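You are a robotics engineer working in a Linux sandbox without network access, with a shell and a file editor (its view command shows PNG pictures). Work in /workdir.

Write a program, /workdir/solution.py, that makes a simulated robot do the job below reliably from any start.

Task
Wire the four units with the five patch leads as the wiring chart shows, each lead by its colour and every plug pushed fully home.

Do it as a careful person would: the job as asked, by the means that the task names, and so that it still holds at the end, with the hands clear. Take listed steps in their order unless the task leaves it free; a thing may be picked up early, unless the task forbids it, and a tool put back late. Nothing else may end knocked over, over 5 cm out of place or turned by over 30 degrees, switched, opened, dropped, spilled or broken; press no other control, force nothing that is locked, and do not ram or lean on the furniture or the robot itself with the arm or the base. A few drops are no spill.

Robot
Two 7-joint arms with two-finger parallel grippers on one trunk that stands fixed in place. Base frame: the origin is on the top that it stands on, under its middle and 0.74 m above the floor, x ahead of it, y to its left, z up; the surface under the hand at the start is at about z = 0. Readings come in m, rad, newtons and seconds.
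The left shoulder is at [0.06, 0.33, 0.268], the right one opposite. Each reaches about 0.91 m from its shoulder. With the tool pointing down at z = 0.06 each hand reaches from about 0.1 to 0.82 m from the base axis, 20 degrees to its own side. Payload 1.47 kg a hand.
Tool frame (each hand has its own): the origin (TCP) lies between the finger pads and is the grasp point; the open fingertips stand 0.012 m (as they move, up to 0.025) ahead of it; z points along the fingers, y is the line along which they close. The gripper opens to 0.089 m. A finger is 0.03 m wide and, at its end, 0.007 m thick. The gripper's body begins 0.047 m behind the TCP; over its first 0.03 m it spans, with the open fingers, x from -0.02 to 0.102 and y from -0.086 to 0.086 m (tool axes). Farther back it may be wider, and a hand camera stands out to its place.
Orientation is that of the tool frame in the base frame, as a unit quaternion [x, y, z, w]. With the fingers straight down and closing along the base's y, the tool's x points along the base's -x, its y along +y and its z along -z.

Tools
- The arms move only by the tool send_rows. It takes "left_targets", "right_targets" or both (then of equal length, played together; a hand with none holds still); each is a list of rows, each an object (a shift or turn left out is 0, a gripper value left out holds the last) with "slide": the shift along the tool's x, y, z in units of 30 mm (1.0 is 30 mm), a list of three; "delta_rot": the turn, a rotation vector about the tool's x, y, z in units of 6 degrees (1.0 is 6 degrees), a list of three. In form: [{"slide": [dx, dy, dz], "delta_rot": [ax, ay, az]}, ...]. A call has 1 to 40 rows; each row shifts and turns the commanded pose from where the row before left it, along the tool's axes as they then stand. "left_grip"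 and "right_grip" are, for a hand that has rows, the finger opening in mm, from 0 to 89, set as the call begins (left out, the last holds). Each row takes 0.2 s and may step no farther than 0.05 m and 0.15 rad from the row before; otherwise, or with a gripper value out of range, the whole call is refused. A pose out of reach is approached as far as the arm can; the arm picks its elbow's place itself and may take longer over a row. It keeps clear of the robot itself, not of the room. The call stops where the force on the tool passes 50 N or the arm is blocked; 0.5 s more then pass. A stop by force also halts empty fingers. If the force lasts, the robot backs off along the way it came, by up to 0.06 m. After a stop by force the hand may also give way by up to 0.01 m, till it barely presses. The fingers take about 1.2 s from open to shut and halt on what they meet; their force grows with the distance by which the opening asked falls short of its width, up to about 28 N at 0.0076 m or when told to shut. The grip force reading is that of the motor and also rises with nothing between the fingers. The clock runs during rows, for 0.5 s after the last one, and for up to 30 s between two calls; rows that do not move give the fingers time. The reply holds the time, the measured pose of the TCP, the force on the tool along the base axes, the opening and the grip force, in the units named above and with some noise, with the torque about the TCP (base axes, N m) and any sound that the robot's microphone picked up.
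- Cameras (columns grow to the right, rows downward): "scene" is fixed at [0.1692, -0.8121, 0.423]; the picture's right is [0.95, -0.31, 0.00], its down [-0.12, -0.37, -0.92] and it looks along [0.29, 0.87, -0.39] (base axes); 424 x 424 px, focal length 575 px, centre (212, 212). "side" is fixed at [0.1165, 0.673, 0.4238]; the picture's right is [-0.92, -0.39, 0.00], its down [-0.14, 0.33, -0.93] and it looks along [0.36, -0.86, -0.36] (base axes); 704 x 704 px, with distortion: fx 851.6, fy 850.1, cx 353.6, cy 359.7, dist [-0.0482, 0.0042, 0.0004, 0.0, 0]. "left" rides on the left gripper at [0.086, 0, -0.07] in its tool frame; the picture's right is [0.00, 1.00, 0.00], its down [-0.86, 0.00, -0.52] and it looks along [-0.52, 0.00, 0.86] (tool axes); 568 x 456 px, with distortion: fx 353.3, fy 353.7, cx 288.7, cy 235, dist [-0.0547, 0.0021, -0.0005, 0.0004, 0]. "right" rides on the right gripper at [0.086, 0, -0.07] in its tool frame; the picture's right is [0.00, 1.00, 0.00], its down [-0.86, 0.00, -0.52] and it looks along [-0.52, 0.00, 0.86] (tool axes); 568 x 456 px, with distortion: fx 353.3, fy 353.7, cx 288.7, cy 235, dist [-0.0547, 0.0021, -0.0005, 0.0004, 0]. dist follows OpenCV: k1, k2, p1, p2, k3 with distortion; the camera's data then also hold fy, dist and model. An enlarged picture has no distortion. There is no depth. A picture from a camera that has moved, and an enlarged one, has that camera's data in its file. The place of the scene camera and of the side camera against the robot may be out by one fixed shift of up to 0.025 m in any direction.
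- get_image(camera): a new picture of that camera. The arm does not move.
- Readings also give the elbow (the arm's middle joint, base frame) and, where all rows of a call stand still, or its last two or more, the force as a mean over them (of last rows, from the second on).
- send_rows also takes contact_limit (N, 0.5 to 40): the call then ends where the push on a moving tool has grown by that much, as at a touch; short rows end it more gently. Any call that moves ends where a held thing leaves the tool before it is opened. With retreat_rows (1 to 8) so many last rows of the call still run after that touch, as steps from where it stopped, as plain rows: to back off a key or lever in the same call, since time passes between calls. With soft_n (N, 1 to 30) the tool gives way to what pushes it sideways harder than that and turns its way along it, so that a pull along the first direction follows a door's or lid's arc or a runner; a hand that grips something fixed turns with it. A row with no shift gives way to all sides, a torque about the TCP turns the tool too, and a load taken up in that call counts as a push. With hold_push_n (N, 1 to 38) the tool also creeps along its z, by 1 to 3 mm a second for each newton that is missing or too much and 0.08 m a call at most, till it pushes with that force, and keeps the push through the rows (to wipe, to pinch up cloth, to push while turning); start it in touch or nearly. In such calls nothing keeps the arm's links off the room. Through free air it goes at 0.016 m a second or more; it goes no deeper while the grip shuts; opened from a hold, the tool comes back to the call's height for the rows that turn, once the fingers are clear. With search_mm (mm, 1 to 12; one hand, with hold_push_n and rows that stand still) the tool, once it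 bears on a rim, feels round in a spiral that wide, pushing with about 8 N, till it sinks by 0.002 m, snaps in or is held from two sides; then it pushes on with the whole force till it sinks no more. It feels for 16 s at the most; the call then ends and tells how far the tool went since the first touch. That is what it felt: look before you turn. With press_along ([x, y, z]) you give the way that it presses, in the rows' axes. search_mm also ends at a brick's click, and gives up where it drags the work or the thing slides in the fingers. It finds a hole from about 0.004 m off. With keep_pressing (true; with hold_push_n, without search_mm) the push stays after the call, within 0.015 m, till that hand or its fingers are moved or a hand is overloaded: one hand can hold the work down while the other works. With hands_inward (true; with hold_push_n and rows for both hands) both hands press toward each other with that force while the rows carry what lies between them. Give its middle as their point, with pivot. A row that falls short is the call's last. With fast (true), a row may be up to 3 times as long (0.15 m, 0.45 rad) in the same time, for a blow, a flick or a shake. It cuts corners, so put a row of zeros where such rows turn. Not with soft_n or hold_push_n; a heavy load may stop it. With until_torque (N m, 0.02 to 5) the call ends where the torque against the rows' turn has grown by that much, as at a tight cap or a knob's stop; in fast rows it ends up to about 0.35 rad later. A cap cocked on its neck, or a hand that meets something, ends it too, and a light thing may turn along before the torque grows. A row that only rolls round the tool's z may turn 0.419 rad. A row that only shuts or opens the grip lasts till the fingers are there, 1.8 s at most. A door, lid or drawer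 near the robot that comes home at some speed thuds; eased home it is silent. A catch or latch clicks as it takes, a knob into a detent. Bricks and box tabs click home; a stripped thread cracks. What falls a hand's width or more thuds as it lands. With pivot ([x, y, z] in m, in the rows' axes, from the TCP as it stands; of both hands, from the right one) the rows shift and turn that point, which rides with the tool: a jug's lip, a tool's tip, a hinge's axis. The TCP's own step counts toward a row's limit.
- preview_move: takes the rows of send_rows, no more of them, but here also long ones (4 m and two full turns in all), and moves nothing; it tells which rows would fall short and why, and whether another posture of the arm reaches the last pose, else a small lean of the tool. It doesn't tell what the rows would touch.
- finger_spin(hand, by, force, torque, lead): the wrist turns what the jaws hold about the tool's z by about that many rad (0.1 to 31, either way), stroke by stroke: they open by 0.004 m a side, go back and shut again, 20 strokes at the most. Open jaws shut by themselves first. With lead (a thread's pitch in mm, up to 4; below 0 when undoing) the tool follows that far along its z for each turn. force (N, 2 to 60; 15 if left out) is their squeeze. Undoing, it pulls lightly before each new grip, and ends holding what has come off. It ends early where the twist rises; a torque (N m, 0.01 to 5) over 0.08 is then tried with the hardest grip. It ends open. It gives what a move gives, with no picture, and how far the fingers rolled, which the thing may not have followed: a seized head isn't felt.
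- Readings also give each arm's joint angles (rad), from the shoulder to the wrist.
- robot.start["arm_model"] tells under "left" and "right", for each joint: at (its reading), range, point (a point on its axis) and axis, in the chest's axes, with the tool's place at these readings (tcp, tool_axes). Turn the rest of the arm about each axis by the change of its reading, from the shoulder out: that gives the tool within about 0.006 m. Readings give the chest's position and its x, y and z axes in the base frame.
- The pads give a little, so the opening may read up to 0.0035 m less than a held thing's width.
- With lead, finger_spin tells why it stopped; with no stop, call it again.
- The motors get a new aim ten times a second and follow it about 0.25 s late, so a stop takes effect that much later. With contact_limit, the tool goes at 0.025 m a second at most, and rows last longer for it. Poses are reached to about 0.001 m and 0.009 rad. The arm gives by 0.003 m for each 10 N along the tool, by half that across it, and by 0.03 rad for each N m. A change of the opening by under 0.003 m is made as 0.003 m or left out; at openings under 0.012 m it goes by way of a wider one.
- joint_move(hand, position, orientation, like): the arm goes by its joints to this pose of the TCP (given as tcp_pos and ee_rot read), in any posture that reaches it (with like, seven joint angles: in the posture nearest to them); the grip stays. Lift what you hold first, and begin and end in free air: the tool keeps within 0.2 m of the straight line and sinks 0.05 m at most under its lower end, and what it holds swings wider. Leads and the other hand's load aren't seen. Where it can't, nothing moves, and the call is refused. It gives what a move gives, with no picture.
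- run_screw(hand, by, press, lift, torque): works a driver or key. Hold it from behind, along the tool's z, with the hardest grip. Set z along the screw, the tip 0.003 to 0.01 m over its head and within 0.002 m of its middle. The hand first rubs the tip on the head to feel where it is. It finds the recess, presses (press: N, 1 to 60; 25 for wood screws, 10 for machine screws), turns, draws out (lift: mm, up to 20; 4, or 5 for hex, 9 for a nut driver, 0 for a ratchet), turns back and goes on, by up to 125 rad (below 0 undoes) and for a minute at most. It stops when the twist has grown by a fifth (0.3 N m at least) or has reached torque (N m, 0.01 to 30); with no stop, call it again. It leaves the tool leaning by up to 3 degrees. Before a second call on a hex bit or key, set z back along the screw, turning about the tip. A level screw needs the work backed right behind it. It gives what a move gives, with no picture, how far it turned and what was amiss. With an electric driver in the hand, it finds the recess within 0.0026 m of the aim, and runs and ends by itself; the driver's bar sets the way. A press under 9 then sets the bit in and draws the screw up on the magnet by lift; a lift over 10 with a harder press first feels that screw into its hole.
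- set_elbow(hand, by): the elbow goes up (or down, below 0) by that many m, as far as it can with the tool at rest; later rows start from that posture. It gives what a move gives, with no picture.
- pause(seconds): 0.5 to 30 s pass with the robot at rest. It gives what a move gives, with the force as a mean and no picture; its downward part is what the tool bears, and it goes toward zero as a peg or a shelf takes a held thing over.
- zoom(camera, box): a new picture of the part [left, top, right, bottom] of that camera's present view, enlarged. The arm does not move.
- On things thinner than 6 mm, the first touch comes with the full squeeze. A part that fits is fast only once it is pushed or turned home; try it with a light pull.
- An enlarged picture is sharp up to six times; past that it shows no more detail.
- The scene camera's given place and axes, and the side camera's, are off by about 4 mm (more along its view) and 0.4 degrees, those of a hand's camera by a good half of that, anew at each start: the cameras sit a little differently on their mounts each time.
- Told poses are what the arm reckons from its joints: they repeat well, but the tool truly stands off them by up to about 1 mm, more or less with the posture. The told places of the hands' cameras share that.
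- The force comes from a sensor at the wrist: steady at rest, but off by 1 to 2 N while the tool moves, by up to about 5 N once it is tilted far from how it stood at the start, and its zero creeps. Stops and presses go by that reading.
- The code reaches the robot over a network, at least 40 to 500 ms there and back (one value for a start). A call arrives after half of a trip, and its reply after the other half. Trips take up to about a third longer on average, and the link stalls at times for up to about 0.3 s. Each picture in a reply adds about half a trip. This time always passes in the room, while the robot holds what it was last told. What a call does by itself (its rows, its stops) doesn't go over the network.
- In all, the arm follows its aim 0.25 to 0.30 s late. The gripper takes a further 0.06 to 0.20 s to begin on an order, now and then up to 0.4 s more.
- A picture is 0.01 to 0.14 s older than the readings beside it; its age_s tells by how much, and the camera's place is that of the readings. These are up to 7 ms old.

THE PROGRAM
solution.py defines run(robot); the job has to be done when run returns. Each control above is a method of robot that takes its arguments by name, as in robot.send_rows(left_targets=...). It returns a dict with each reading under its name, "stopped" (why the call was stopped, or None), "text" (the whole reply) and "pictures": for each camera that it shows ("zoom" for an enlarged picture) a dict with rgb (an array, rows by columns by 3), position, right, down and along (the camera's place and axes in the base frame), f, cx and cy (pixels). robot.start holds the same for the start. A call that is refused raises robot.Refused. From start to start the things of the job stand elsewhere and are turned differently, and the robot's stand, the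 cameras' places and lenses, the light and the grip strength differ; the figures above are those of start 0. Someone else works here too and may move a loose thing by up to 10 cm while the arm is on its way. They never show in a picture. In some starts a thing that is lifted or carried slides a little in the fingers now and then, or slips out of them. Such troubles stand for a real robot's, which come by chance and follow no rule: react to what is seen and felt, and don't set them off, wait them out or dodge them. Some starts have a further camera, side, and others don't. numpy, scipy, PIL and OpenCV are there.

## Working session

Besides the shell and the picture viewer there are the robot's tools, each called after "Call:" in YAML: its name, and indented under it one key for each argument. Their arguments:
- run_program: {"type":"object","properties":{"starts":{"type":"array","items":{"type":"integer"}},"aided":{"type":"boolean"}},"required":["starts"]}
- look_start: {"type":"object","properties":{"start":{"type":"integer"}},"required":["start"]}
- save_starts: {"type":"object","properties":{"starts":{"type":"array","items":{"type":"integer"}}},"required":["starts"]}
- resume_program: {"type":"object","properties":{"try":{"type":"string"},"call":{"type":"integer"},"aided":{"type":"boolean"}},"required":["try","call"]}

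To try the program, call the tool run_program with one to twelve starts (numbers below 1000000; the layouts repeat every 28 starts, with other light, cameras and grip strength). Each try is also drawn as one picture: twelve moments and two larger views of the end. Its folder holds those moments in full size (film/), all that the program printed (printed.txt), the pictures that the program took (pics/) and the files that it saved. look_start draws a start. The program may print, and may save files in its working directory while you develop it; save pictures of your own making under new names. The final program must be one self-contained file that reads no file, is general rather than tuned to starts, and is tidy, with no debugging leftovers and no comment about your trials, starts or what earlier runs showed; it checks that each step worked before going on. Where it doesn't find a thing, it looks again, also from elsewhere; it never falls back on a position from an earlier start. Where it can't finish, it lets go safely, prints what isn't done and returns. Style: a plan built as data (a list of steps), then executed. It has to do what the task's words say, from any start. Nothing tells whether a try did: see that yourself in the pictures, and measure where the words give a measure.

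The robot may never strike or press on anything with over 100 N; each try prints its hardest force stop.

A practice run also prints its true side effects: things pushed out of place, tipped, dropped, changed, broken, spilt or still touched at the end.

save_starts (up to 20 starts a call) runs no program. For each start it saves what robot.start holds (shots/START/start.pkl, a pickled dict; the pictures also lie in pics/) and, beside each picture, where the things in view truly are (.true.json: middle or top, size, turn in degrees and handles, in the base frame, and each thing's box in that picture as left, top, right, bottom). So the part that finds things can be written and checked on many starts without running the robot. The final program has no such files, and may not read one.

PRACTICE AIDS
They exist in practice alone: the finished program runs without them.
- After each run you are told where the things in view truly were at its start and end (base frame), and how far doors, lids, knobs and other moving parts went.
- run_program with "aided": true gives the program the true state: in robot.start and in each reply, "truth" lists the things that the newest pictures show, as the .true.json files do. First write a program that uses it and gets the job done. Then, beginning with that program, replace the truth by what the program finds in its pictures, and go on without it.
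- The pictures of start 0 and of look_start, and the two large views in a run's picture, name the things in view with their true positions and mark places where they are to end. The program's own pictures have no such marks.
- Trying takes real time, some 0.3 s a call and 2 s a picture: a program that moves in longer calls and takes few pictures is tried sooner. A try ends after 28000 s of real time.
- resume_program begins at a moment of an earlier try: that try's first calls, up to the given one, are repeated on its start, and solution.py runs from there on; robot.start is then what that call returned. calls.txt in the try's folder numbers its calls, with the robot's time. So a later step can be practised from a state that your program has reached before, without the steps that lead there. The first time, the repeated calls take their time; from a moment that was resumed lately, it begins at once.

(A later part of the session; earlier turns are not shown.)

```bash
cd /workdir && sed -n 232,352p src/40_job.py
```

```text
        if len(plugs) == 1:
            return plugs[0], max(sockets, key=lambda socket: apart(self.rack.sockets[socket], plugs[0].p))
        margins = (self.rack.sockets[sockets[0], 1] - plugs[1].p[1], plugs[0].p[1] - self.rack.sockets[sockets[1], 1])
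        plug, socket, _ = max(zip(plugs, sockets, margins), key=lambda move: (
            move[2] > 0.03 and not self.too_far(colour, *move[:2]), move[2]))
        return plug, socket

    def ensnared(self, colour):
        """Whether a loose plug lies in the loop of a seated lead that it must not be hooked round."""
        return any(enclosed(self.views, plug.p, other) for plug in self.loose[colour] for other in COLOURS
                   if not self.empty(other) and self.far_apart(colour, other))

    def best_grasp(self, colour, plug, failed, limit):
        """The grasp with the least hazard, shunning manners that have failed; None if that is over the limit."""
        plugs = [(name, each) for name, known in self.loose.items() for each in known]
        cords, labels = cords_near(self.views, plug.level(), plugs)
        own = (labels == COLOURS.index(colour)) & (abs(cords[:, 1]) < BODY_HALF[1])
        units = self.rack.solid(200)
        solids = ([each.apply(PLUG_MARKS) for _, each in plugs if apart(each.p, plug.p) > 8 * MM],
                  [self.rack.seat(socket).apply(SEATED_MARKS) for socket in self.seated] + [units[units[:, 2] > 0]])
        loose, fixed = (plug.level().inverse().apply(np.vstack([np.empty((0, 3)), *points])) for points in solids)
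        fixed = fixed[apart(fixed, 0) < 0.1]
        costs = {grasp: hazard(grasp, cords[~own], loose, fixed) + 0.7 * failed[grasp.manner] for grasp in all_grasps()}
        best = min(costs, key=costs.get)
        print('  grasp', [round(x * 1000, 1) for x in (best.setback, best.opening, best.tip)], 'entry', [round(x * 1000) for x in map(float, best.entry)], 'sweep' * best.sweep, f'{costs[best]:.2f} plain {costs[Grasp()]:.2f}')  #DBG
        return best if costs[best] < limit else None

    def beneath(self, plug, sockets):
        """Those of these sockets whose plug, once seated, keeps the fingers from this loose one."""
        return [socket for socket in sockets if apart(self.rack.seat(socket).apply(SEATED_MARKS), plug.p).min() < 0.023]

    def ways_to_free(self, step, plug=None):
        """What to do before another try at a plug that cannot be taken: draw its lead back or,
        where that has not helped, pull out the seated plug that stands over it."""
        step.failed.clear()
        step.freeings += 1
        if plug and step.freeings > 2 and (over := self.beneath(plug, self.seated)):
            return [Step("unplug", over[0], allowed=2), step]
        return [Step("draw_back", step.subject, allowed=1), step]

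    # ------------------------------------------------------------ handling

    def hover(self, colour, plug):
        """Go above a plug and look at it once more. Returns its pose."""
        self.arms.fly(tool_pose(plug.p, plug.yaw).at_height(HOVER_HEIGHT), grip=OPENING)
        view = self.look()
        self.views.append(view)
        again, agreement = fit_plug([view.only(colour)], colour, plug, LYING * [1, 1, 0.1, 0.1, 0.1, 0.5])
        print('take', colour, (plug.p * 1000).round(1), f'{plug.yaw / DEG:.0f} pitch {plug.R[2, 0] / DEG:.0f} again', ((plug.inverse() @ again).p * 1000).round(1), f'{agreement:.2f}')  #DBG
        if apart(again.p, plug.p) > 4 * MM or (agreement < 0.35 and share(
                [view.only(colour)], plug.apply(ON_BODY), COLOURS.index(colour), 1) < 0.8):
            raise Trouble(f"the {colour} plug is no longer where it was seen")
        if again.p[2] < BODY_HALF[2] + 2 * MM and abs(again.R[2, 0]) < 6 * DEG:
            return level_pose(view.back_project(view.project(again.p), BODY_HALF[2])[0], again.yaw)
        return again

    def take(self, colour, plug, grasp):
        """Close the fingers on a plug's body. Returns the plug's pose in the tool frame."""
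        arms = self.arms
        entry, place, down = (tool_at(plug, tips) for tips, _ in grasp.stations)
        gently = dict(stride=5 * MM, rest=1, contact_limit=5)
        stopped = arms.move(entry.at_height(arms.pose.p[2]), entry, place, grip=grasp.stations[0][1], **gently)
        if grasp.sweep and not stopped:
            arms.grip(grasp.opening)
            stopped = arms.move(down, **gently)
        if stopped:
            raise Trouble(f"the fingers meet something at the {colour} plug")
        before = arms.force
        width = arms.grip(0)
        print('  shut', round(arms.width * 1000, 1), (arms.force - before).round(1))  #DBG
        if not (-1.5 * MM < width - 2 * BODY_HALF[1] < 0.35 * MM or abs(width - BODY_DIAGONAL) < 0.7 * MM):
            arms.grip(OPENING)
            raise Trouble(f"the fingers shut to {width / MM:.1f} mm at the {colour} plug")
        held = arms.pose.inverse() @ plug.at_height(max(plug.p[2], width / 2))
        return Pose(held.p * [1, 0, 1], TOOL_ON_PLUG @ turn("y", arms.pose.tilt - np.arcsin(plug.R[2, 0])))

    def take_seated(self, socket, plug):
        """Close the fingers on a plug in a socket. Returns its pose in the tool frame, and the force in free air."""
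        self.arms.use(self.nearest_hand(plug.p))
        self.arms.fly(tool_pose(plug.p, plug.yaw).at_height(SAFE_HEIGHT), grip=OPENING)
        zero = self.arms.force
        held = self.take(self.wiring[socket], plug, Grasp())
        self.ease(zero)
        return held, zero

    def carry(self, *way):
        """Move what is held, gently, and stop if its cord catches."""
        stopped = self.arms.move(*way, stride=0.02, rest=2, contact_limit=5)
        if self.arms.width < 10 * MM:
            raise Trouble("the plug slipped out of the fingers")
        if stopped:
            raise Trouble("the lead caught on something")

    def lift(self):
        """The way up from the table. It begins backward, which slackens the plug's cord; but in a seated loop
        it begins toward the loop's open end, so that the loop is not lifted onto the fingers."""
        here, inward = self.arms.pose, heading(self.rack.yaw)
        start = here.shifted(-20 * MM * heading(here.yaw))
        if any(enclosed(self.views, here.p * [1, 1, 0], other) for other in COLOURS if not self.empty(other)):
            start = here.shifted(-(self.rack.depth(here.p) + 0.08) * inward)
        up = start.at_height(CARRY_HEIGHT)
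        return (here.shifted(6 * MM * UP), start.shifted(12 * MM * UP), up,
                up.shifted(-max(0, self.rack.depth(up.p) + 0.04) * inward))

    def lay_down(self, colour, held, near):
        """Lay the held plug on a free spot near this place."""
        arms = self.arms
        self.carry(arms.pose.at_height(CARRY_HEIGHT), tool_pose(near).at_height(CARRY_HEIGHT))
        spots = self.rack.bench()
        spots = spots[np.argsort(apart(spots, near))[:50]]
        cost = self.spot_costs(colour, spots, [self.look()]) + 4 * apart(spots, near)
        spot = level_pose(spots[cost.argmin()], 0)
        print('lay down at', (spot.p * 1000).round(), f'{cost.min():.3f}')  #DBG
        goal = tool_at(spot, [held.p[0], 0, -BODY_HALF[2]])
        self.carry(goal.at_height(CARRY_HEIGHT - 0.01))
        arms.move(goal, stride=5 * MM, contact_limit=3)
        arms.grip(WIDE)
        self.loose[colour].append(spot)

    def resting_place(self, colour, plug, socket, grasp):
        """Where this plug must be laid down on its way to that socket, or None if it can go straight there."""
```

```bash
cd /workdir && cat src/20_find.py
```

```text
# ---------------------------------------------------------------- the units and the chart

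@dataclass
class Rack:
    """The row of units: its sockets from left to right, and the way into them."""
    sockets: np.ndarray
    yaw: float

    def seat(self, socket):
        """The pose of a plug that is home in this socket."""
        return level_pose(self.sockets[socket] - BODY_HALF[0] * heading(self.yaw), self.yaw)

    def depth(self, points):
        """How far these points lie beyond the units' faces."""
        return (points - self.sockets.mean(0)) @ heading(self.yaw)

    def bench(self):
        """Spots on the table before the units where a plug may be laid."""
        length = apart(self.sockets[0], self.sockets[-1])
        spots = grid(np.arange(-0.28, -0.055, 0.01), np.arange(-0.07, length + 0.06, 0.01), [BODY_HALF[2]])
        return level_pose(self.sockets[-1] * [1, 1, 0], self.yaw).apply(spots)

    def solid(self, count=2):
        length = apart(self.sockets[0], self.sockets[-1])
        box = grid(np.linspace(0, UNIT_DEPTH, 2 + count // 8), np.linspace(-UNIT_MARGIN, length + UNIT_MARGIN, count),
                   (0, UNIT_HEIGHT))
        return level_pose(self.sockets[-1] * [1, 1, 0], self.yaw).apply(box)


def ring_scores(view, centres):
    """How much a socket, a pale ring round a dark hole, stands out at each of these places."""
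    ring, hole, face = (sample(view.paleness, view.project(centres[:, None] + ring_points(0, radius, count)))
                        for radius, count in ((RING_RADIUS, 16), (0.8 * MM, 4), (4.6 * MM, 16)))
    ring = ring.reshape(-1, 8, 2).mean(2)
    around = np.maximum(hole.max(1), 0.7 * face.mean(1))
    return (ring.min(1) + ring.mean(1)) / 2 - around - 1.5 * face.std(1)


def best_ring(view, near, reach):
    """The best socket within reach of a point, at that point's height, and its score."""
    for step, span in ((0.5 * MM, reach), (0.1 * MM, 0.5 * MM)):
        offsets = np.arange(-span, span + step / 2, step)
        centres = near + grid(offsets, offsets, [0])
        scores = ring_scores(view, centres)
        near = centres[scores.argmax()]
    return near, scores.max()


def find_rings(view):
    """Places at the sockets' height where the view shows something like a socket."""
    hollow = cv2.GaussianBlur(cv2.morphologyEx(view.paleness, cv2.MORPH_BLACKHAT, np.ones((7, 7))), (0, 0), 1.2)
    peaks = (hollow == cv2.dilate(hollow, np.ones((5, 5)))) & (hollow > 0.03) & (view.labels != HIDDEN)
    places = view.back_project(np.argwhere(peaks)[:, ::-1], SOCKET_HEIGHT)
    places = places[apart(places, view.p) < 0.33]
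    rings = [best_ring(view, place, 1.5 * MM) for place in places[ring_scores(view, places) > -0.1]]
    return [place for place, score in rings if score > 0.04]


def crossing(eyes, targets):
    """The point nearest to the lines of sight from these eyes to these targets."""
    rays = unit(targets - eyes)
    across = np.eye(3) - rays[:, :, None] * rays[:, None, :]
    return np.linalg.solve(across.sum(0), (across @ eyes[:, :, None]).sum(0))[:, 0]


def find_rack(views, count):
    """The straight row of that many sockets, each seen in two views or more; or None."""
    rings = sorted(((place, view.p) for view in views for place in find_rings(view)), key=lambda ring: -ring[0][1])
    if len(rings) < 2 * count:
        return None
    places, eyes = (np.array(column) for column in zip(*rings))
    rows = {tuple(np.flatnonzero(abs((places - place) @ heading(yaw)) < 3 * MM))
            for place in places for yaw in np.arange(-8, 8.1, 0.25) * DEG}
    for row in map(np.array, sorted(rows, key=len, reverse=True)):
        groups = np.split(row, np.flatnonzero(np.diff(places[row, 1]) < -9 * MM) + 1)
        groups = [group for group in groups if np.ptp(eyes[group, 1]) > 0.03]
        if len(groups) != count:
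            continue
        sockets = np.array([crossing(eyes[group], places[group]) for group in groups])
        if np.diff(sockets[:, 1]).max() < -0.025 and abs(sockets[:, 2] - SOCKET_HEIGHT).max() < 10 * MM:
            slope, offset = np.polyfit(sockets[:, 1], sockets[:, 0], 1)
            y = sockets[:, 1]
            return Rack(np.c_[offset + slope * y, y, np.full(count, SOCKET_HEIGHT)], -np.arctan(slope))
    return None


def chart_colours(view):
    """The colours of the lines that leave the chart's terminals, from left to right; none if in doubt."""
    votes = Counter()
    for row in view.labels[:, ::-1]:
        runs = [(label, len(list(run))) for label, run in itertools.groupby(row)]
        lines = tuple(COLOURS[label] for label, length in runs if 0 <= label < DARK and length <= 9)
        if sorted(lines) == sorted(COLOURS * 2):
            votes[lines] += 1
    if not votes or max(votes.values()) < max(4, 0.7 * votes.total()):
        return ()
    return votes.most_common(1)[0][0]


# ---------------------------------------------------------------- plugs and cords

ON_BODY = grid((-10, -5, 0, 5, 10), (-4.5, 0, 4.5), [2]) * MM
ON_BOOT = grid((-16.5, -19, -21), (-1.5, 1.5), [0.5]) * MM
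ON_CORD = grid((-27, -31), [0], [-0.5]) * MM
BESIDE = np.vstack([grid((-9, 0, 9), (-13.5, 13.5), [0]), grid([20], (-4, 4), [0]), grid([-21], (-8, 8), [0])]) * MM
AROUND = grid(np.arange(-76, 61, 2), np.arange(-50, 51, 2), [0]) * MM
HEIGHTS = np.arange(-10, 51, 2.5) * MM
LYING = np.array([4 * MM, 4 * MM, 0.7 * MM, 5 * DEG, 4 * DEG, 12 * DEG])
SEATED = np.array([4 * MM, 1 * MM, 0.3 * MM, 5 * DEG, 0.5 * DEG, 0.5 * DEG])


def outline(view, pose, shape, count):
    """Points of a convex shape on its outline in the view, with the outward normals in the picture."""
    pixels = view.project(pose.apply(shape))
    start = cv2.convexHull(pixels.astype(np.float32), returnPoints=False)[:, 0]
    end = np.roll(start, -1)
    edges = pixels[end] - pixels[start]
    lengths = np.linalg.norm(edges, axis=1) + 1e-9
    along = (np.arange(count) + 0.5) / count * lengths.sum()
    k = np.searchsorted(np.cumsum(lengths), along)
    part = (1 - (np.cumsum(lengths)[k] - along) / lengths[k])[:, None]
    points = shape[start[k]] * (1 - part) + shape[end[k]] * part
    normals = edges[k][:, ::-1] * [1, -1] / lengths[k][:, None]
    outward = ((pixels[start[k]] - pixels.mean(0)) * normals).sum(1) > 0
    return points, np.where(outward[:, None], normals, -normals)


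def match_edges(view, pose, shape, label, others, reach, count):
    """Where the outline of a shape truly lies: the nearest step, along each normal, from its label to any other.
    Returns the shape's points, the normals, the edges found, and how many points could be seen at all."""
    points, normals = outline(view, pose, shape, count)
    pixels = view.project(pose.apply(points))
    scale = view.scale(pose.p)
    hull = view.hull(pose.apply(others))
    free = np.array([cv2.pointPolygonTest(hull, (float(u), float(v)), True) < -0.3 * MM * scale for u, v in pixels])
    free &= view.label_of(pixels) != HIDDEN
    points, normals, pixels = points[free], normals[free], pixels[free]
    step = max(0.25, 0.04 * MM * scale)
    rim = int(max(1.5, 0.7 * MM * scale) / step)
    half = int(reach * scale / step) + rim
    offsets = np.arange(-half, half + 1) * step
    lines = pixels[:, None] + offsets[:, None] * normals[:, None]
    labels = view.label_of(lines)
    total = np.cumsum(np.where(labels == HIDDEN, 0.5, labels == label), axis=1)
    contrast = (2 * total[:, rim:-rim] - total[:, :-2 * rim] - total[:, 2 * rim:]) / rim
    best = np.argmax(contrast - 0.3 * abs(offsets[rim:-rim]) / (reach * scale), axis=1)
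    rows = np.arange(len(best))
    found = contrast[rows, best] > 0.7
    colours = sample(view.rgb, lines[rows[:, None], best[:, None] + np.arange(2 * rim + 1)])
    change = colours[:, -1:] - colours[:, :1]
    beyond = ((colours - colours[:, :1]) * change).sum(2) / ((change * change).sum(2) + 1e-6)
    middle = offsets[best] + step * ((1 - np.clip(beyond, 0, 1)).sum(1) - 0.5)
    edges = pixels + middle[:, None] * normals
    return points[found], normals[found], edges[found], len(found)


def fit_outlines(views, colour, body, guess, freedom):
    """Lay the outlines of a plug's body and boot on the views. freedom is how far each of the guess's
    six coordinates may be out. Returns the pose and the share of the body's outline that agrees with it."""
    change = np.zeros(6)
    for reach in np.array([4, 2, 1.2]) * MM:
        pose = guess.nudged(change * freedom)
        bodies = [(view, *match_edges(view, pose, body, COLOURS.index(colour), BOOT, reach, 60)) for view in views]
        boots = [(view, *match_edges(view, pose, BOOT, DARK, body * 0.9, reach, 20)) for view in views]

        def misses(x, matches):
            trial = guess.nudged(x * freedom)
            return np.concatenate([((view.project(trial.apply(points)) - edges) * normals).sum(1) / view.scale(pose.p)
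                                   for view, points, normals, edges, _ in matches])

        def residuals(x):
            miss = misses(x, bodies + boots) / (0.25 * reach)
            return np.r_[np.sign(miss) * np.sqrt(np.log1p(miss ** 2)), x]

        change = least_squares(residuals, change, max_nfev=12).x
    agreement = (abs(misses(change, bodies)) < 0.9 * MM).sum() / max(30, sum(match[-1] for match in bodies))
    return guess.nudged(change * freedom), agreement


def fit_plug(views, colour, guess, freedom):
    """The pose of a plug near this guess, flat or rolled onto an edge by its cord, and how well the views agree."""
    views = [view for view in views if (view.label_at(guess.apply(ON_BODY)) != HIDDEN).mean() > 0.3]
    if not views:
        return guess, 0.0
    flat = fit_outlines(views, colour, BODY, guess, freedom)
    if flat[1] > 0.85:
        return flat
    rolled = fit_outlines(views, colour, ROLLED_BODY, guess.at_height(max(guess.p[2], BODY_DIAGONAL / 2)), freedom)
    return rolled if rolled[1] > max(0.6, flat[1] + 0.15) else flat


def plug_scores(views, colour, places, yaws):
    """How well a plug lying flat at each place, with each yaw, explains the views."""
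    label = COLOURS.index(colour)

    def part(marks, wanted, unseen):
        turned = np.array([marks @ turn("z", yaw).T for yaw in yaws])
        return share(views, places[:, None, None] + turned, wanted, unseen)

    return (0.5 * part(ON_BODY, label, 0) + 0.35 * part(ON_BOOT, DARK, 0.5) + 0.15 * part(ON_CORD, label, 0.5)
            - 0.5 * part(BESIDE, label, 0.2))


def find_plugs(views, colour, rack):
    """The loose plugs of this colour in the views, the clearest first."""
    views = [view.only(colour) for view in views]
    places = []
    for view in views:
        size = max(3, round(8 * MM * view.f[0] / view.p[2]))
        own, seen = (cv2.blur(pixels.astype(np.float32), (size, size))
                     for pixels in (view.labels == COLOURS.index(colour), view.labels != HIDDEN))
        dense = own > np.maximum(0.75 * seen, 0.3)
        if dense.any():
            places.append(view.back_project(np.argwhere(dense)[::3, ::-1], BODY_HALF[2]))
    if not places:
        return []
    places = np.unique(np.rint(np.vstack(places)[:, :2] / (3 * MM)), axis=0) * 3 * MM
    places = np.c_[places, np.full(len(places), BODY_HALF[2])]
    beside = abs(places[:, 1] - np.clip(places[:, 1], *rack.sockets[[-1, 0], 1])) > UNIT_MARGIN + 4 * MM
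    places = places[(rack.depth(places) < UNIT_DEPTH * beside) & (apart(places, rack.sockets.mean(0)) < 0.5)]
    yaws = np.arange(-180, 180, 12) * DEG
    scores = plug_scores(views, colour, places, yaws)
    plugs = {}
    for _ in range(4):
        if not scores.size or scores.max() < 0.5:
            break
        place, yaw = np.unravel_index(scores.argmax(), scores.shape)
        pose, agreement = fit_plug(views, colour, level_pose(places[place], yaws[yaw]), LYING)
        scores[apart(places, places[place]) < 13 * MM] = 0
        if agreement > 0.45 and all(apart(pose.p, other.p) > 12 * MM for other in plugs):
            plugs[pose] = agreement
    return sorted(plugs, key=plugs.get, reverse=True)


def cords_near(views, place, plugs):
    """Points of the cords round a level place, in its frame, and their labels: at each spot, the middle of the
    heights at which the views agree on a cord. plugs lists the colours and poses of what is no cord."""
    points = place.at_height(0).apply(AROUND)[:, None] + HEIGHTS[:, None] * UP
    found = []
    for view in sorted(views, key=lambda view: np.linalg.norm(view.p - place.p))[:3]:
        for colour, plug in plugs:
            solid = view.covered(plug.apply(np.vstack([BODY, BOOT]) * [1.1, 1.25, 1.25]))
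            view = view.without(solid & np.isin(view.labels, (COLOURS.index(colour), DARK)))
        found.append(view.label_at(points))
    found = np.array(found)
    cords, labels = [], []
    for label in range(DARK):
        agreed = ((found == label).sum(0) >= 2) & (found < DARK).all(0)
        spots = agreed.sum(1) >= 2
        heights = agreed[spots] @ HEIGHTS / agreed[spots].sum(1)
        cords.append(AROUND[spots] + (np.maximum(heights, CORD_RADIUS) - place.p[2])[:, None] * UP)
        labels += [label] * spots.sum()
    return np.vstack(cords), np.array(labels, int)


def lies_over(view, upper, lower):
    """Whether the view shows the cord of the one colour cutting across that of the other."""
    pieces = view.mask(lower)
    pieces |= cv2.dilate(pieces, disc(7)) & (view.labels == DARK) & ~cv2.dilate(view.mask(upper), disc(3))
    count, index = cv2.connectedComponents(pieces)
    sizes = np.bincount(index[view.mask(lower) > 0], minlength=count)
    long = np.isin(index, np.flatnonzero(sizes > 30))
    bridges = cv2.dilate(view.mask(upper), disc(4)) & cv2.dilate(long.astype(np.uint8), disc(14))
    return len(np.unique(cv2.connectedComponents(long | bridges)[1][long])) < len(np.unique(index[long]))


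def enclosed(views, place, colour):
    """Whether the cord of this colour passes both to the left and to the right of that place."""
    line = grid([0], np.arange(0, 0.2, MM), [0])
    return all(any((view.label_at(place + side * line) == COLOURS.index(colour)).sum() > 2 for view in views)
               for side in (-1, 1))


def rearmost_bend(view, colour, near):
    """The point of this cord that lies farthest back on the table; or None."""
    _, index, boxes, _ = cv2.connectedComponentsWithStats(view.mask(colour))
    long = np.flatnonzero(boxes[1:, 2:4].max(1) > 40) + 1
    if not long.size:
        return None
    points = view.back_project(np.argwhere(np.isin(index, long))[:, ::-1], CORD_RADIUS)
    points = points[apart(points, near) < 0.8 * CORD_LENGTH]
    return np.median(points[points[:, 0] < points[:, 0].min() + 2 * MM], axis=0) if len(points) else None


def measure_held(view, colour, expected, rolled):
    """The pose of the plug in the fingers, from four edges along it: both ends of the boot and of the body."""
    ray = unit(expected.p - view.p)
    onward = unit(np.cross(expected.R[:, 1], -ray))
    step = 0.05 * MM
    steps = np.arange(-32 * MM, 28 * MM, step)

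    def line(aside):
        return view.project(expected.p + aside * expected.R[:, 1] + steps[:, None] * onward)

    def edges(*asides):
        colours = np.mean([sample(view.rgb, line(aside)) for aside in asides], axis=0)
        slope = np.linalg.norm(gaussian_filter1d(colours, 4, axis=0, order=1), axis=1) * MM / step
        return steps[find_peaks(slope, height=0.25, prominence=0.2)[0]]

    def ends(aside, label, near, candidates):
        """Those of the edges that bound the stretch with this label; NaN where there is none."""
        inside = view.label_of(line(aside)) == label
        bounds = steps[np.flatnonzero(np.diff(np.r_[False, inside[:-1], False]))].reshape(-1, 2)
        bounds = bounds[np.diff(bounds)[:, 0] > 3 * MM]
        if not len(bounds) or not len(candidates):
            return np.full(2, np.nan)
        misses = abs(candidates - bounds[abs(bounds.mean(1) - near).argmin()][:, None])
        return np.where(misses.min(1) < 1.2 * MM, candidates[misses.argmin(1)], np.nan)

    boot = ends(0, DARK, -10 * MM, edges(-0.6 * MM, 0.6 * MM))
    rears = [ends(aside, COLOURS.index(colour), boot[1] + 5 * MM, edges(aside))[0] for aside in (-5.2 * MM, 5.2 * MM)]
    rears = [rear for rear in (*rears, np.mean(rears)) if np.isfinite(rear + boot.sum())]
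    fronts = [edge for edge in edges(-3.6 * MM, 3.6 * MM) if edge > boot[1] + 10 * MM]
    if not rears or not fronts:
        raise Trouble(f"the {colour} plug is not seen in the fingers")
    if np.ptp(rears) < 0.6 * MM:
        rears = rears[-1:]
    length, _, height = BODY_HALF - BODY_ROUND
    low, high = (-1.2 * MM, 2.8 * MM) if rolled else (-height, height)
    marks = np.array([[BOOT_END, 0, CORD_RADIUS], [-BODY_HALF[0], 0, BOOT_RADII[0]],
                      [-length, 0, low], [length, 0, high]])

    def pose_at(x):
        return expected.nudged([x[0] * MM, 0, x[1] * MM, 0, x[2] * DEG, 0])

    def residuals(x, rear, front):
        rays = pose_at(x).apply(marks) - view.p
        seen = [*boot, rear + BODY_ROUND - 0.1 * MM, front - BODY_ROUND]
        misses = rays @ onward / (rays @ ray) * np.linalg.norm(expected.p - view.p) - seen
        return np.r_[misses / (0.15 * MM), x / [2.5, 0.6, 6]]

    fits = [least_squares(residuals, np.zeros(3), args=pair) for pair in itertools.product(rears, fronts)]
    fit = min(fits, key=lambda each: each.cost)
    if abs(fit.fun[:4]).max() > 5:
        raise Trouble(f"the {colour} plug lies oddly in the fingers")
    return pose_at(fit.x)
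```

```bash
cd /workdir && cat src/10_vision.py; cat tmp/hook.py; cat tmp/sum.sh tmp/show.sh
```

```text
"""Wire the four units with the five patch leads as the wiring chart shows.

The hands' cameras find the sockets, read the chart and find the plugs. From these a plan is built, one
step for each lead. Each plug is taken from above, measured in the fingers, pushed home and checked.
"""
import copy
import itertools
from collections import Counter, deque
from dataclasses import dataclass, field

import cv2
import numpy as np
from scipy.ndimage import gaussian_filter1d, map_coordinates
from scipy.optimize import least_squares
from scipy.signal import find_peaks
from scipy.spatial.transform import Rotation

MM = 1e-3
DEG = np.pi / 180
UP = np.array([0.0, 0.0, 1.0])
SIDE = {"left": 1, "right": -1}

# The labels of pixels: a lead's colour (by its hue in degrees), dark, plain or hidden.
HUES = {"red": (-14, 10), "orange": (15, 36), "yellow": (44, 66), "green": (115, 160), "blue": (205, 240)}
COLOURS = list(HUES)
DARK = len(COLOURS)
PLAIN = DARK + 1
HIDDEN = -1

# A lead. A plug's frame lies in the middle of its body, with x along the pin.
BODY_HALF = np.array([13.0, 7.0, 7.0]) * MM
BODY_ROUND = 2.5 * MM
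BODY_DIAGONAL = 19.5 * MM
PIN_LENGTH = 14 * MM
BOOT_END = -23 * MM
BOOT_RADII = (4.45 * MM, 2.8 * MM)
CORD_RADIUS = 2 * MM
CORD_LENGTH = 0.36

# The units.
SOCKET_HEIGHT = 36 * MM
RING_RADIUS = 2.5 * MM
UNIT_HEIGHT = 58 * MM
UNIT_DEPTH = 75 * MM
UNIT_MARGIN = 31 * MM

# The gripper, in the tool frame.
CAMERA_MOUNT = np.array([0.0854, 0.0, -0.0696])
CAMERA_AXES = np.array([[0.0, 1.0, 0.0], [-0.8561, 0.0, -0.5168], [-0.5168, 0.0, 0.8561]])
FINGER_HALF = 15 * MM
OPEN_TIP = 11.3 * MM
SHUT_TIP = 25.2 * MM


class Trouble(Exception):
    """A step did not work."""


# ---------------------------------------------------------------- geometry

def unit(v):
    return v / np.linalg.norm(v, axis=-1, keepdims=True)


def wrap(angle):
    return (angle + np.pi) % (2 * np.pi) - np.pi


def turn(axis, angle):
    return Rotation.from_euler(axis, angle).as_matrix()


def heading(yaw):
    return np.stack([np.cos(yaw), np.sin(yaw), np.zeros_like(yaw)], -1)


def grid(*axes):
    return np.stack(np.meshgrid(*axes, indexing="ij"), -1).reshape(-1, len(axes))


def apart(a, b):
    """The level distance between points."""
    return np.linalg.norm((np.asarray(a) - b)[..., :2], axis=-1)


@dataclass(eq=False)
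class Pose:
    p: np.ndarray
    R: np.ndarray

    def __matmul__(self, other):
        return Pose(self.p + self.R @ other.p, self.R @ other.R)

    def inverse(self):
        return Pose(-self.R.T @ self.p, self.R.T)

    def apply(self, points):
        return np.asarray(points) @ self.R.T + self.p

    def shifted(self, shift):
        return Pose(self.p + shift, self.R)

    def at_height(self, z):
        return self.shifted((z - self.p[2]) * UP)

    def level(self):
        return level_pose(self.p, self.yaw)

    def nudged(self, change):
        """This pose, shifted and turned along its own axes."""
        return self @ Pose(np.asarray(change[:3], float), Rotation.from_rotvec(change[3:]).as_matrix())

    @property
    def yaw(self):
        return np.arctan2(-self.R[0, 1], self.R[1, 1])

    @property
    def tilt(self):
        """Of a tool: how far its fingers lean forward."""
        return np.arctan2(self.R[:, 2] @ heading(self.yaw), -self.R[2, 2])


def level_pose(p, yaw):
    return Pose(np.array(p, float), turn("z", yaw))


def tool_pose(p, yaw=0.0, tilt=0.0):
    """The tool pointing down with its camera behind it, headed along yaw, its fingers leaning forward by tilt."""
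    return Pose(np.array(p, float), turn("z", yaw) @ turn("y", np.pi - tilt))


def body_points():
    around = np.unique(unit(grid(*[np.linspace(0, 1, 3)] * 3)[1:]).round(6), axis=0)
    corner = BODY_HALF - BODY_ROUND + BODY_ROUND * around
    return np.vstack([corner * signs for signs in itertools.product((-1, 1), repeat=3)])


def ring_points(x, radius, count=16):
    angle = np.arange(count) * 2 * np.pi / count
    return np.c_[np.full(count, x), radius * np.cos(angle), radius * np.sin(angle)]


BODY = body_points()
ROLLED_BODY = BODY @ turn("x", 45 * DEG)
BOOT = np.vstack([ring_points(-BODY_HALF[0], BOOT_RADII[0]), ring_points(BOOT_END, BOOT_RADII[1])])
PIN_TIP = np.array([BODY_HALF[0] + PIN_LENGTH, 0, 0])


# ---------------------------------------------------------------- pictures

def table_colour(rgb):
    pixels = rgb.reshape(-1, 3)[::7].astype(np.float32)
    high, low = pixels.max(1), pixels.min(1)
    pale = (high - low < 0.36 * high) & (high > 0.5 * np.percentile(high, 95))
    return np.median(pixels[pale] if pale.any() else pixels, axis=0) + 1e-3


def sample(image, pixels):
    if image.ndim == 3:
        return np.stack([sample(image[..., channel], pixels) for channel in range(3)], -1)
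    return map_coordinates(image, [pixels[..., 1], pixels[..., 0]], order=1, mode="nearest")


def disc(radius):
    return cv2.getStructuringElement(cv2.MORPH_ELLIPSE, (2 * radius + 1,) * 2)


class View:
    """A picture from a hand's camera, balanced on the table's colour, with a label for each pixel."""

    def __init__(self, picture, tcp, mount, white=None):
        u, _, vt = np.linalg.svd(np.array([picture[axis] for axis in ("right", "down", "along")], float))
        self.R = u @ vt
        self.tool = Pose(np.array(tcp, float), self.R.T @ CAMERA_AXES)
        self.p = self.tool.apply(mount)
        self.f = np.array([picture["f"], picture.get("fy", picture["f"])], float)
        self.centre = np.array([picture["cx"], picture["cy"]], float)
        self.dist = np.array(picture.get("dist", np.zeros(5)), float)
        self.white = table_colour(picture["rgb"]) if white is None else white
        self.rgb = cv2.GaussianBlur((picture["rgb"] / self.white).astype(np.float32), (0, 0), 0.6)
        hue, saturation, self.value = cv2.split(cv2.cvtColor(self.rgb, cv2.COLOR_RGB2HSV))
        self.paleness = self.rgb.min(2)
        hue = (hue + 60) % 360 - 60
        vivid = (saturation > 0.42) & (self.value * saturation > 0.17)
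        self.labels = np.where(self.value < 0.42, DARK, PLAIN).astype(np.int8)
        for index, (low, high) in enumerate(HUES.values()):
            self.labels[vivid & (hue > low) & (hue < high)] = index

    def project(self, points):
        local = (np.asarray(points) - self.p) @ self.R.T
        xy = np.clip(local[..., :2] / np.maximum(local[..., 2:], 1e-3), -1.5, 1.5)
        x, y = xy[..., 0], xy[..., 1]
        k1, k2, p1, p2, k3 = self.dist
        r2 = x * x + y * y
        radial = 1 + r2 * (k1 + r2 * (k2 + r2 * k3))
        bent = np.stack([x * radial + 2 * p1 * x * y + p2 * (r2 + 2 * x * x),
                         y * radial + p1 * (r2 + 2 * y * y) + 2 * p2 * x * y], -1)
        return bent * self.f + self.centre

    def back_project(self, pixels, z):
        """The points at this height that these pixels show."""
        matrix = np.array([[self.f[0], 0, self.centre[0]], [0, self.f[1], self.centre[1]], [0, 0, 1]])
        xy = cv2.undistortPoints(np.asarray(pixels, float).reshape(-1, 1, 2), matrix, self.dist)[:, 0]
        rays = np.c_[xy, np.ones(len(xy))] @ self.R
        return self.p + rays * (z - self.p[2]) / np.minimum(rays[:, 2:], -1e-3)

    def scale(self, point):
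        """Pixels per metre at that point."""
        return self.f[0] / max((point - self.p) @ self.R[2], 0.01)

    def label_of(self, pixels):
        u, v = np.rint(pixels[..., 0]).astype(int), np.rint(pixels[..., 1]).astype(int)
        height, width = self.labels.shape
        inside = (u >= 0) & (u < width) & (v >= 0) & (v < height)
        return np.where(inside, self.labels[np.clip(v, 0, height - 1), np.clip(u, 0, width - 1)], HIDDEN)

    def label_at(self, points):
        return self.label_of(self.project(points))

    def mask(self, colour):
        """The pixels of this colour, without the thin fringes where two other colours meet."""
        return cv2.morphologyEx((self.labels == COLOURS.index(colour)).astype(np.uint8), cv2.MORPH_OPEN, disc(1))

    def without(self, pixels):
        view = copy.copy(self)
        view.labels = np.where(pixels, HIDDEN, self.labels).astype(np.int8)
        return view

    def only(self, colour):
        """This view without what the other leads cover."""
        others = cv2.dilate(sum(self.mask(other) for other in COLOURS if other != colour), disc(1))
        return self.without((others > 0) & (self.labels != COLOURS.index(colour)))

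    def hull(self, points):
        return cv2.convexHull(self.project(points).astype(np.float32))

    def covered(self, points):
        """The pixels that the convex solid with these corners covers."""
        corners = np.rint(self.hull(points)).astype(np.int32)
        return cv2.fillConvexPoly(np.zeros(self.labels.shape, np.uint8), corners, 1) > 0

    def hide(self, points):
        self.labels[self.covered(points)] = HIDDEN

    def hide_fingers(self, opening):
        tip = SHUT_TIP if opening < 0.06 else OPEN_TIP + 2 * MM
        across = (-FINGER_HALF - MM, FINGER_HALF + MM)
        for side in (-1, 1):
            pad = grid(across, side * (opening / 2 + np.array([-MM, 15 * MM])), (tip + MM, tip - 42 * MM))
            link = grid(across, side * (opening / 2 + np.array([0, 55 * MM])), [tip - 70 * MM])
            self.hide(self.tool.apply(pad))
            self.hide(self.tool.apply(np.vstack([pad[1::2], link])))


def share(views, points, labels, unseen=0.0):
    """The part of these points (along the last axis but one) that shows any of the labels, where they are seen."""
    found = np.array([view.label_at(points) for view in views])
    seen = (found != HIDDEN).sum((0, -1))
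    return np.where(seen > points.shape[-2] / 2, np.isin(found, labels).sum((0, -1)) / np.maximum(seen, 1), unseen)


def find_mount(pictures, opening):
    """Where a camera truly sits on its gripper, from the outlines of the open fingers in its pictures; or None."""
    picture = dict(pictures[0], rgb=np.max([each["rgb"] for each in pictures], axis=0))
    picture.update(zip(("right", "down", "along"), CAMERA_AXES))
    view = View(picture, np.zeros(3), CAMERA_MOUNT)
    marks = []
    for side in (-1, 1):
        y = side * opening / 2
        marks += [([x, y, OPEN_TIP], [1, 0, 0], [0, 0, 1]) for x in np.linspace(-9, 10, 12) * MM]
        marks += [([-FINGER_HALF, y, z], [0, 0, 1], [-1, 0, 0]) for z in np.linspace(-18, 6, 16) * MM]
        marks += [([FINGER_HALF, y + side * out, OPEN_TIP], [0, 1, 0], [1, 0, 1])
                  for out in np.linspace(3.4, 5.6, 6) * MM]
    points, along, outward = (np.array(column, float) for column in zip(*marks))
    shift = np.zeros(3)
    for reach in (24, 8, 3):
        pixels = view.project(points - shift)
        normals = unit(view.project(points - shift + along * MM) - pixels)[:, ::-1] * [-1, 1]
        normals *= np.sign(((view.project(points - shift + outward * MM) - pixels) * normals).sum(1))[:, None]
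        lines = pixels[:, None] + np.arange(-reach - 3, reach + 3.1, 0.25)[:, None] * normals[:, None]
        profiles = sample(view.value, lines)
        on_finger = np.maximum.accumulate(profiles, 1)[:, :-22] < 0.42
        rise = gaussian_filter1d(profiles, 3, axis=1, order=1)[:, 11:-11] * on_finger
        found = rise.max(1) > 0.012
        if found.mean() < 0.5:
            return None
        edges = lines[np.arange(len(lines)), rise.argmax(1) + 11]
        fit = least_squares(lambda x: ((view.project(points - x * MM) - edges) * normals).sum(1)[found],
                            shift / MM, loss="cauchy", f_scale=0.5)
        shift = fit.x * MM
    return CAMERA_MOUNT + shift if np.median(abs(fit.fun)) < 0.7 else None



# ---- development hook
import pickle as _pickle, traceback as _tb, time as _time
np.set_printoptions(precision=3, suppress=True, linewidth=200, legacy='1.25')
_LIMIT = globals().get('_LIMIT', 1500)
class _Out(BaseException): pass
class _Rec:
    def __init__(s, robot):
        s._r = robot; s.Refused = robot.Refused; s.start = robot.start; s.log = [('start', {}, s._slim(robot.start))]
        s._t0 = robot.start['time_s']
    def _slim(s, rep):
        rep = dict(rep)
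        if rep.get('pictures'): rep['pictures'] = {k: dict(v, rgb=cv2.imencode('.png', v['rgb'])[1]) for k, v in rep['pictures'].items()}
        return rep
    def __getattr__(s, name):
        def f(**a):
            try: rep = getattr(s._r, name)(**a)
            except s.Refused as e:
                s.log.append((name, a, str(e))); raise
            s.log.append((name, a, s._slim(rep)))
            if rep.get('time_s', 0) - s._t0 > _LIMIT or len(s.log) > 900: raise _Out()
            return rep
        return f
_run = run
_print = print
def run(robot):
    global print
    rec = _Rec(robot); t = _time.time(); lines = []
    def print(*a):
        lines.append(' '.join([f'[{len(rec.log) - 1}]', *map(str, a)]))
    try: _run(rec)
    except _Out: print('OUT OF TIME')
    except Exception: print(_tb.format_exc())
    finally:
        _pickle.dump(rec.log, open('rec.pkl', 'wb')); print('real', round(_time.time() - t), 'cpu', round(_time.process_time()), 'pictures', sum(n in ('get_image', 'zoom') for n, _, _ in rec.log))
        open('log.txt', 'w').write('\n'.join(lines) + '\n'); _print(lines[-2][-300:]); _print(lines[-1])
#!/bin/bash
# sum.sh run-prefix: only the unusual lines, run together
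for d in runs/$1*; do echo "## $d"; grep -E '^\[[0-9]+\] (order|[a-z_]+: |draw |== press|== unplug|== check|== set_aside|lay down|Not done|OUT|Traceback|  searched|  give way)|Error' $d/log.txt | sed -E "s/ +/ /g; s/plug_in: //; s/the //g; s/\. /,/g; s/, ?7\.\]/]/; s/(searched [0-9.]+).*/\1/; s/draw ([a-z]+) .*/draw \1/; s/== set_aside \('([a-z])[a-z]*', '([a-z])[a-z]*'\).*/ASIDE \1<\2/; s/lay down at/lay/" | cut -c1-${2:-90} | awk '{k=$0; sub(/^\[[0-9]+\] /,"",k); if(s[k]++<2) printf "%s; ", $0}'; echo; done
#!/bin/bash
# show.sh run from to [width]: the log without what is routine
sed -e 's/np.float64(\([^)]*\))/\1/g' runs/$1/log.txt | awk -F'[][]' -v a=$2 -v b=$3 '$2>=a && $2<=b' | grep -v -E '^\[[0-9]+\] (  entered|  pushed 21.*snap|  leant|aim|  shut 14.[01]|  socket|  check|  touch|mounts|== (calib|find|read))|plain 0.00' | cut -c1-${4:-230}
```

```bash
cd /workdir && sed -n 352,366p src/40_job.py; tmp/show.sh 019_start9 0 330 200 | head -90; cat tmp/p.py
```

```text
        """Where this plug must be laid down on its way to that socket, or None if it can go straight there."""
        seat = self.rack.seat(socket)
        face = self.rack.sockets[:, 0].mean()
        if self.too_far(colour, plug, socket):
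            other = self.rack.sockets[sum(self.sockets(colour)) - socket, 1]
            return np.array([face - 0.23, other + 0.07 * np.sign(seat.p[1] - other), 0])
        if strain(self.arms.hand, seat.p, seat.yaw) > 1:
            return np.array([face - 0.23, np.clip(seat.p[1], -0.08, 0.08), 0])
        if not grasp.whole:
            return plug.p - 0.05 * heading(plug.yaw)
        return None

    # ------------------------------------------------------------ plugging in

    def before_socket(self, socket, held):
[24] rack [460.8 460.5] [ 178.7  108.8   64.6   20.4  -43.4  -87.6 -131.4 -195.7 -239.7 -283.7]
[39] loose r(372 -112 6 17)(353 -49 6 18) o(366 107 6 30)(398 50 5 29) y(383 226 5 4)(386 160 6 4) g(282 -39 6 4)(286 -105 6 3) b(327 -242 5 9)(337 -308 5 9)
[39] order blue red yellow orange green 2.4 over ['rg']
[39] == clear_place blue 1 56.1
[44] loose r(372 -112 6 18)(352 -49 6 19) o(397 49 7 30)(365 106 7 31) y(383 226 5 4)(386 160 6 4) g(281 -39 6 5)(286 -105 6 6) b(337 -308 5 8)(327 -243 5 9)
[44] == set_aside ('red', 'blue') 1 65.4
[50] loose r(373 -112 6 17)(352 -49 6 18) o(397 49 7 30)(365 108 5 30) y(384 156 10 3)(383 226 5 4) g(281 -39 7 5)(286 -105 7 5) b(327 -243 5 9)(337 -308 5 10)
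[52] take red [ 372.5 -112.3    6.4] 17 pitch 1 again [ 0.2 -0.2 -0. ] 1.00
[55]   aside [ 241. -154.    7.] 0.28
[57] lay down at [ 241. -154.    7.] 0.000
[60] == clear_place blue 2 99.5
[64] loose r(337 -57 6 7)(268 -176 6 -21) o(398 49 7 30)(365 106 7 31) y(384 156 10 3)(383 226 5 4) g(281 -39 6 1)(286 -105 6 5) b(337 -308 5 8)(327 -243 5 9)
[64] == set_aside ('red', 'blue') 1 104.0
[70] loose r(268 -176 6 -21)(338 -57 6 8) o(397 49 7 30)(364 106 7 30) y(384 156 10 3)(383 226 5 4) g(281 -39 6 2)(287 -105 6 6) b(337 -308 6 9)(327 -243 6 8)
[72] take red [ 268.1 -175.6    5.9] -21 pitch -0 again [ 0.1 -0.  -0. ] 1.00
[75]   aside [ 241. -174.    7.] 0.10
[77] lay down at [ 241. -174.    7.] 0.000
[80] == clear_place blue 3 136.2
[84] loose r(319 -65 5 1)(248 -177 5 -23) o(397 49 7 30)(365 106 7 30) y(384 156 10 3)(383 226 5 4) g(281 -38 5 -1)(286 -105 5 5) b(337 -309 4 7)(327 -243 4 9)
[84] == plug_in blue 1 140.7
[88] loose r(319 -66 7 -0)(248 -178 6 -23) o(397 49 7 30)(365 106 7 30) y(384 156 10 3)(383 226 5 4) g(287 -106 7 3)(281 -39 7 0) b(337 -308 6 9)(326 -243 6 9)
[90] take blue [ 326.5 -242.9    6.4] 9 pitch 2 again [ 0.1  0.1 -0. ] 1.00
[104] == clear_place blue 1 183.3
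[109] loose r(272 -169 7 -26)(319 -65 6 1) o(397 49 7 30)(365 106 7 30) y(384 156 10 3)(383 226 5 4) g(280 -38 6 -0)(286 -105 6 5) b(349 -304 5 -60)
[109] == set_aside ('red', 'blue') 1 192.7
[115] loose r(320 -65 6 1)(272 -169 6 -26) o(397 49 7 30)(364 106 7 30) y(384 156 10 3)(383 226 5 4) g(281 -38 5 0)(287 -105 6 5) b(349 -304 7 -59)
[117] take red [ 272.  -169.2    6. ] -26 pitch -2 again [0.9 0.  0. ] 1.00
[117]   grasp [6.0, 22.0, 1.5] entry [34, 0]  0.50 plain 1.90
[120]   aside [ 211. -164.    7.] 0.12
[122] lay down at [ 191. -134.    7.] 0.353
[125] == clear_place blue 2 228.0
[129] loose r(286 -68 5 -14)(191 -134 7 -0) o(397 49 7 30)(365 106 7 30) y(384 156 10 3)(383 226 5 4) g(281 -38 5 -2)(283 -104 5 -3)
[129] == plug_in blue 1 232.7
[139] loose r(287 -68 5 -14)(194 -138 5 -21) o(398 50 6 29)(366 107 6 30) y(387 160 6 4)(382 226 7 4) g(284 -104 6 -4)(282 -39 6 -4)
[160] loose r(287 -68 5 -15)(194 -139 6 -21) o(398 49 6 30)(366 107 6 30) y(382 225 6 4)(387 160 6 4) g(284 -104 5 -3)(281 -38 5 -1) b(115 -120 7 -147)
[165] loose r(194 -139 6 -22)(286 -69 7 -13) o(398 49 6 30)(366 107 6 30) y(246 147 10 0)(382 225 6 4) g(281 -38 7 -0)(283 -104 7 -2) b(115 -120 8 -147)
[165] == draw_back blue 1 286.6
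[172] draw_back: the left hand did not get to [-0.02 -0.12  0.2 ]: it fell short
[173] == plug_in blue 2 304.1
[177] loose r(195 -139 6 -22)(287 -68 7 -13) o(398 49 6 30)(366 107 6 30) y(246 147 10 0)(382 225 6 4) g(282 -37 7 -1)(283 -104 7 -2) b(116 -119 8 -147)
[177] == draw_back blue 1 308.0
[179] draw blue [ 142. -105.    2.] [ 180. -113.    2.] [-60. -92.   0.] left
[184]   drawn [-60.3 -91.3  -0.7] [0.  0.4 0. ]
[185] == plug_in blue 3 325.6
[191] loose r(104 -246 6 -92)(195 -139 6 -22) o(398 49 6 30)(366 107 6 30) y(246 147 10 0)(382 225 6 4) g(284 -104 6 -3)(207 -95 7 -3) b(88 -171 6 -152)
[191] == draw_back blue 1 339.1
[193] draw blue [ 114. -159.    2.] [ 136. -171.    2.] [-16. 109.   0.] left
[200]   drawn [-15.9 109.4   0.2] [-0.1 -0.1  0.2]
[201] == plug_in blue 4 362.4
[207] loose r(114 -203 6 -83)(283 -75 7 -16) o(398 49 6 30)(366 107 6 30) y(382 225 6 4) g(269 -97 6 -19) b(72 -68 6 -164)
[209] take blue [ 72.2 -67.5   6.2] -164 pitch 0 again [ 0.  -0.1 -0. ] 0.96
[209]   grasp [6.0, 22.0, 5.0] entry [0, -22] sweep 0.40 plain 1.90
[225] == clear_place red 1 429.7
[229] loose r(285 -76 7 -16)(114 -203 6 -83) o(397 49 7 30)(366 107 6 30) y(382 225 6 4) g(269 -97 6 -20)(280 -58 7 -23)
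[229] == plug_in red 1 433.9
[233] loose r(115 -203 7 -84)(285 -77 7 -14) o(397 49 7 30)(366 107 6 30) y(382 225 6 4) g(280 -59 6 -24)(270 -97 5 -20)
[239] plug_in: the left hand did not get to [ 0.11 -0.2   0.08]: it fell short
[240] == plug_in red 2 462.2
[245] loose r(115 -203 6 -84)(285 -76 7 -14) o(397 49 7 30)(366 107 6 30) y(382 225 6 4) g(269 -97 6 -18)(280 -58 6 -25)
[251] plug_in: the left hand did not get to [ 0.11 -0.2   0.08]: it fell short
[252] == plug_in red 3 491.2
[257] loose r(114 -203 7 -84)(285 -76 7 -15) o(397 49 7 30)(366 107 6 30) y(382 225 6 4) g(269 -97 6 -19)(280 -58 6 -25)
[263] plug_in: the left hand did not get to [ 0.11 -0.2   0.08]: it fell short
[264] == plug_in red 4 519.6
[269] loose r(115 -203 6 -84)(285 -77 7 -15) o(397 49 7 30)(366 107 6 30) y(382 225 6 4) g(269 -97 6 -18)(280 -59 6 -25)
[269] == draw_back red 1 527.5
[271] draw red [ 83. -40.   2.] [121. -28.   2.] [  -1. -110.    0.] left
[277] draw_back: the fingers meet something in the bend of the red cord
[278] == plug_in red 5 551.9
[283] loose r(114 -203 7 -83)(286 -76 7 -14) o(397 49 7 30)(366 107 6 30) y(382 225 6 4) g(269 -97 6 -17)(280 -58 6 -24)
[289] plug_in: the left hand did not get to [ 0.11 -0.2   0.08]: it fell short
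[290] == plug_in red 6 581.7
[295] loose r(114 -204 6 -83)(285 -77 7 -14) o(397 49 7 30)(366 107 6 30) y(382 225 6 4) g(280 -58 6 -26)(269 -97 5 -19)
[301] plug_in: the left hand did not get to [ 0.11 -0.2   0.08]: it fell short
[302] == plug_in red 7 610.8
[307] loose r(115 -203 6 -83)(285 -76 7 -14) o(397 49 7 30)(366 107 6 30) y(382 225 6 4) g(270 -97 5 -19)(280 -58 6 -25)
[313] plug_in: the left hand did not get to [ 0.11 -0.2   0.08]: it fell short
[314] == plug_in red 8 640.9
[319] loose r(115 -203 6 -83)(286 -77 7 -16) o(397 49 7 30)(366 107 6 30) y(382 225 6 4) g(280 -58 6 -24)(270 -97 5 -18)
[319] == draw_back red 1 649.0
[321] draw red [ 83. -40.   2.] [121. -28.   2.] [  -1. -110.    0.] left
[323] draw_back: joint_move was refused: it found no way there; nothing moved
[323] == plug_in red 9 654.8
[327] loose r(114 -204 7 -83)(285 -76 7 -15) o(397 49 7 30)(366 107 6 30) y(382 225 6 4) g(269 -97 6 -18)(280 -58 6 -25)
import sys,glob,cv2,numpy as np,os,pickle
r=sys.argv[1]; cols=int(sys.argv[2]); size=int(sys.argv[3])
L=pickle.load(open(f'/workdir/runs/{r}/rec.pkl','rb'))
fs=[i for i,e in enumerate(L) if e[0] in('get_image','zoom')]
idx=[]
for t in sys.argv[4:]:
    if '-' in t:
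        lo,hi=map(int,t.split('-')); idx+=[i for i in fs if lo<=i<=hi]
    else: idx.append(min(fs,key=lambda k:abs(k-int(t))))
ims=[]
for i in idx:
    im=cv2.imdecode(list(L[i][2]['pictures'].values())[0]['rgb'],1)[...,::-1]; im=cv2.resize(im,None,fx=size/max(im.shape[:2]),fy=size/max(im.shape[:2]),interpolation=cv2.INTER_AREA)
    if L[i][1]['camera'] in ('left','right'): im=im[::-1,::-1]
    im=np.ascontiguousarray(im[:int(size*456/568)]); im=np.clip(im*(150/np.percentile(im,70)),0,255).astype(np.uint8); cv2.putText(im,str(i),(5,20),0,0.7,(255,0,255),2); ims.append(im)
H=max(i.shape[0] for i in ims); W=max(i.shape[1] for i in ims)
M=np.zeros(((len(ims)+cols-1)//cols*H,cols*W,3),np.uint8)
for k,i in enumerate(ims): M[k//cols*H:k//cols*H+i.shape[0],k%cols*W:k%cols*W+i.shape[1]]=i
cv2.imwrite('/workdir/tmp/a.png',M)
```

```bash
cd /workdir && python3 tmp/p.py 019_start9 4 400 42 44 62 64 82 84 107 109 127 129 137 139
```

```text
(no output)
```

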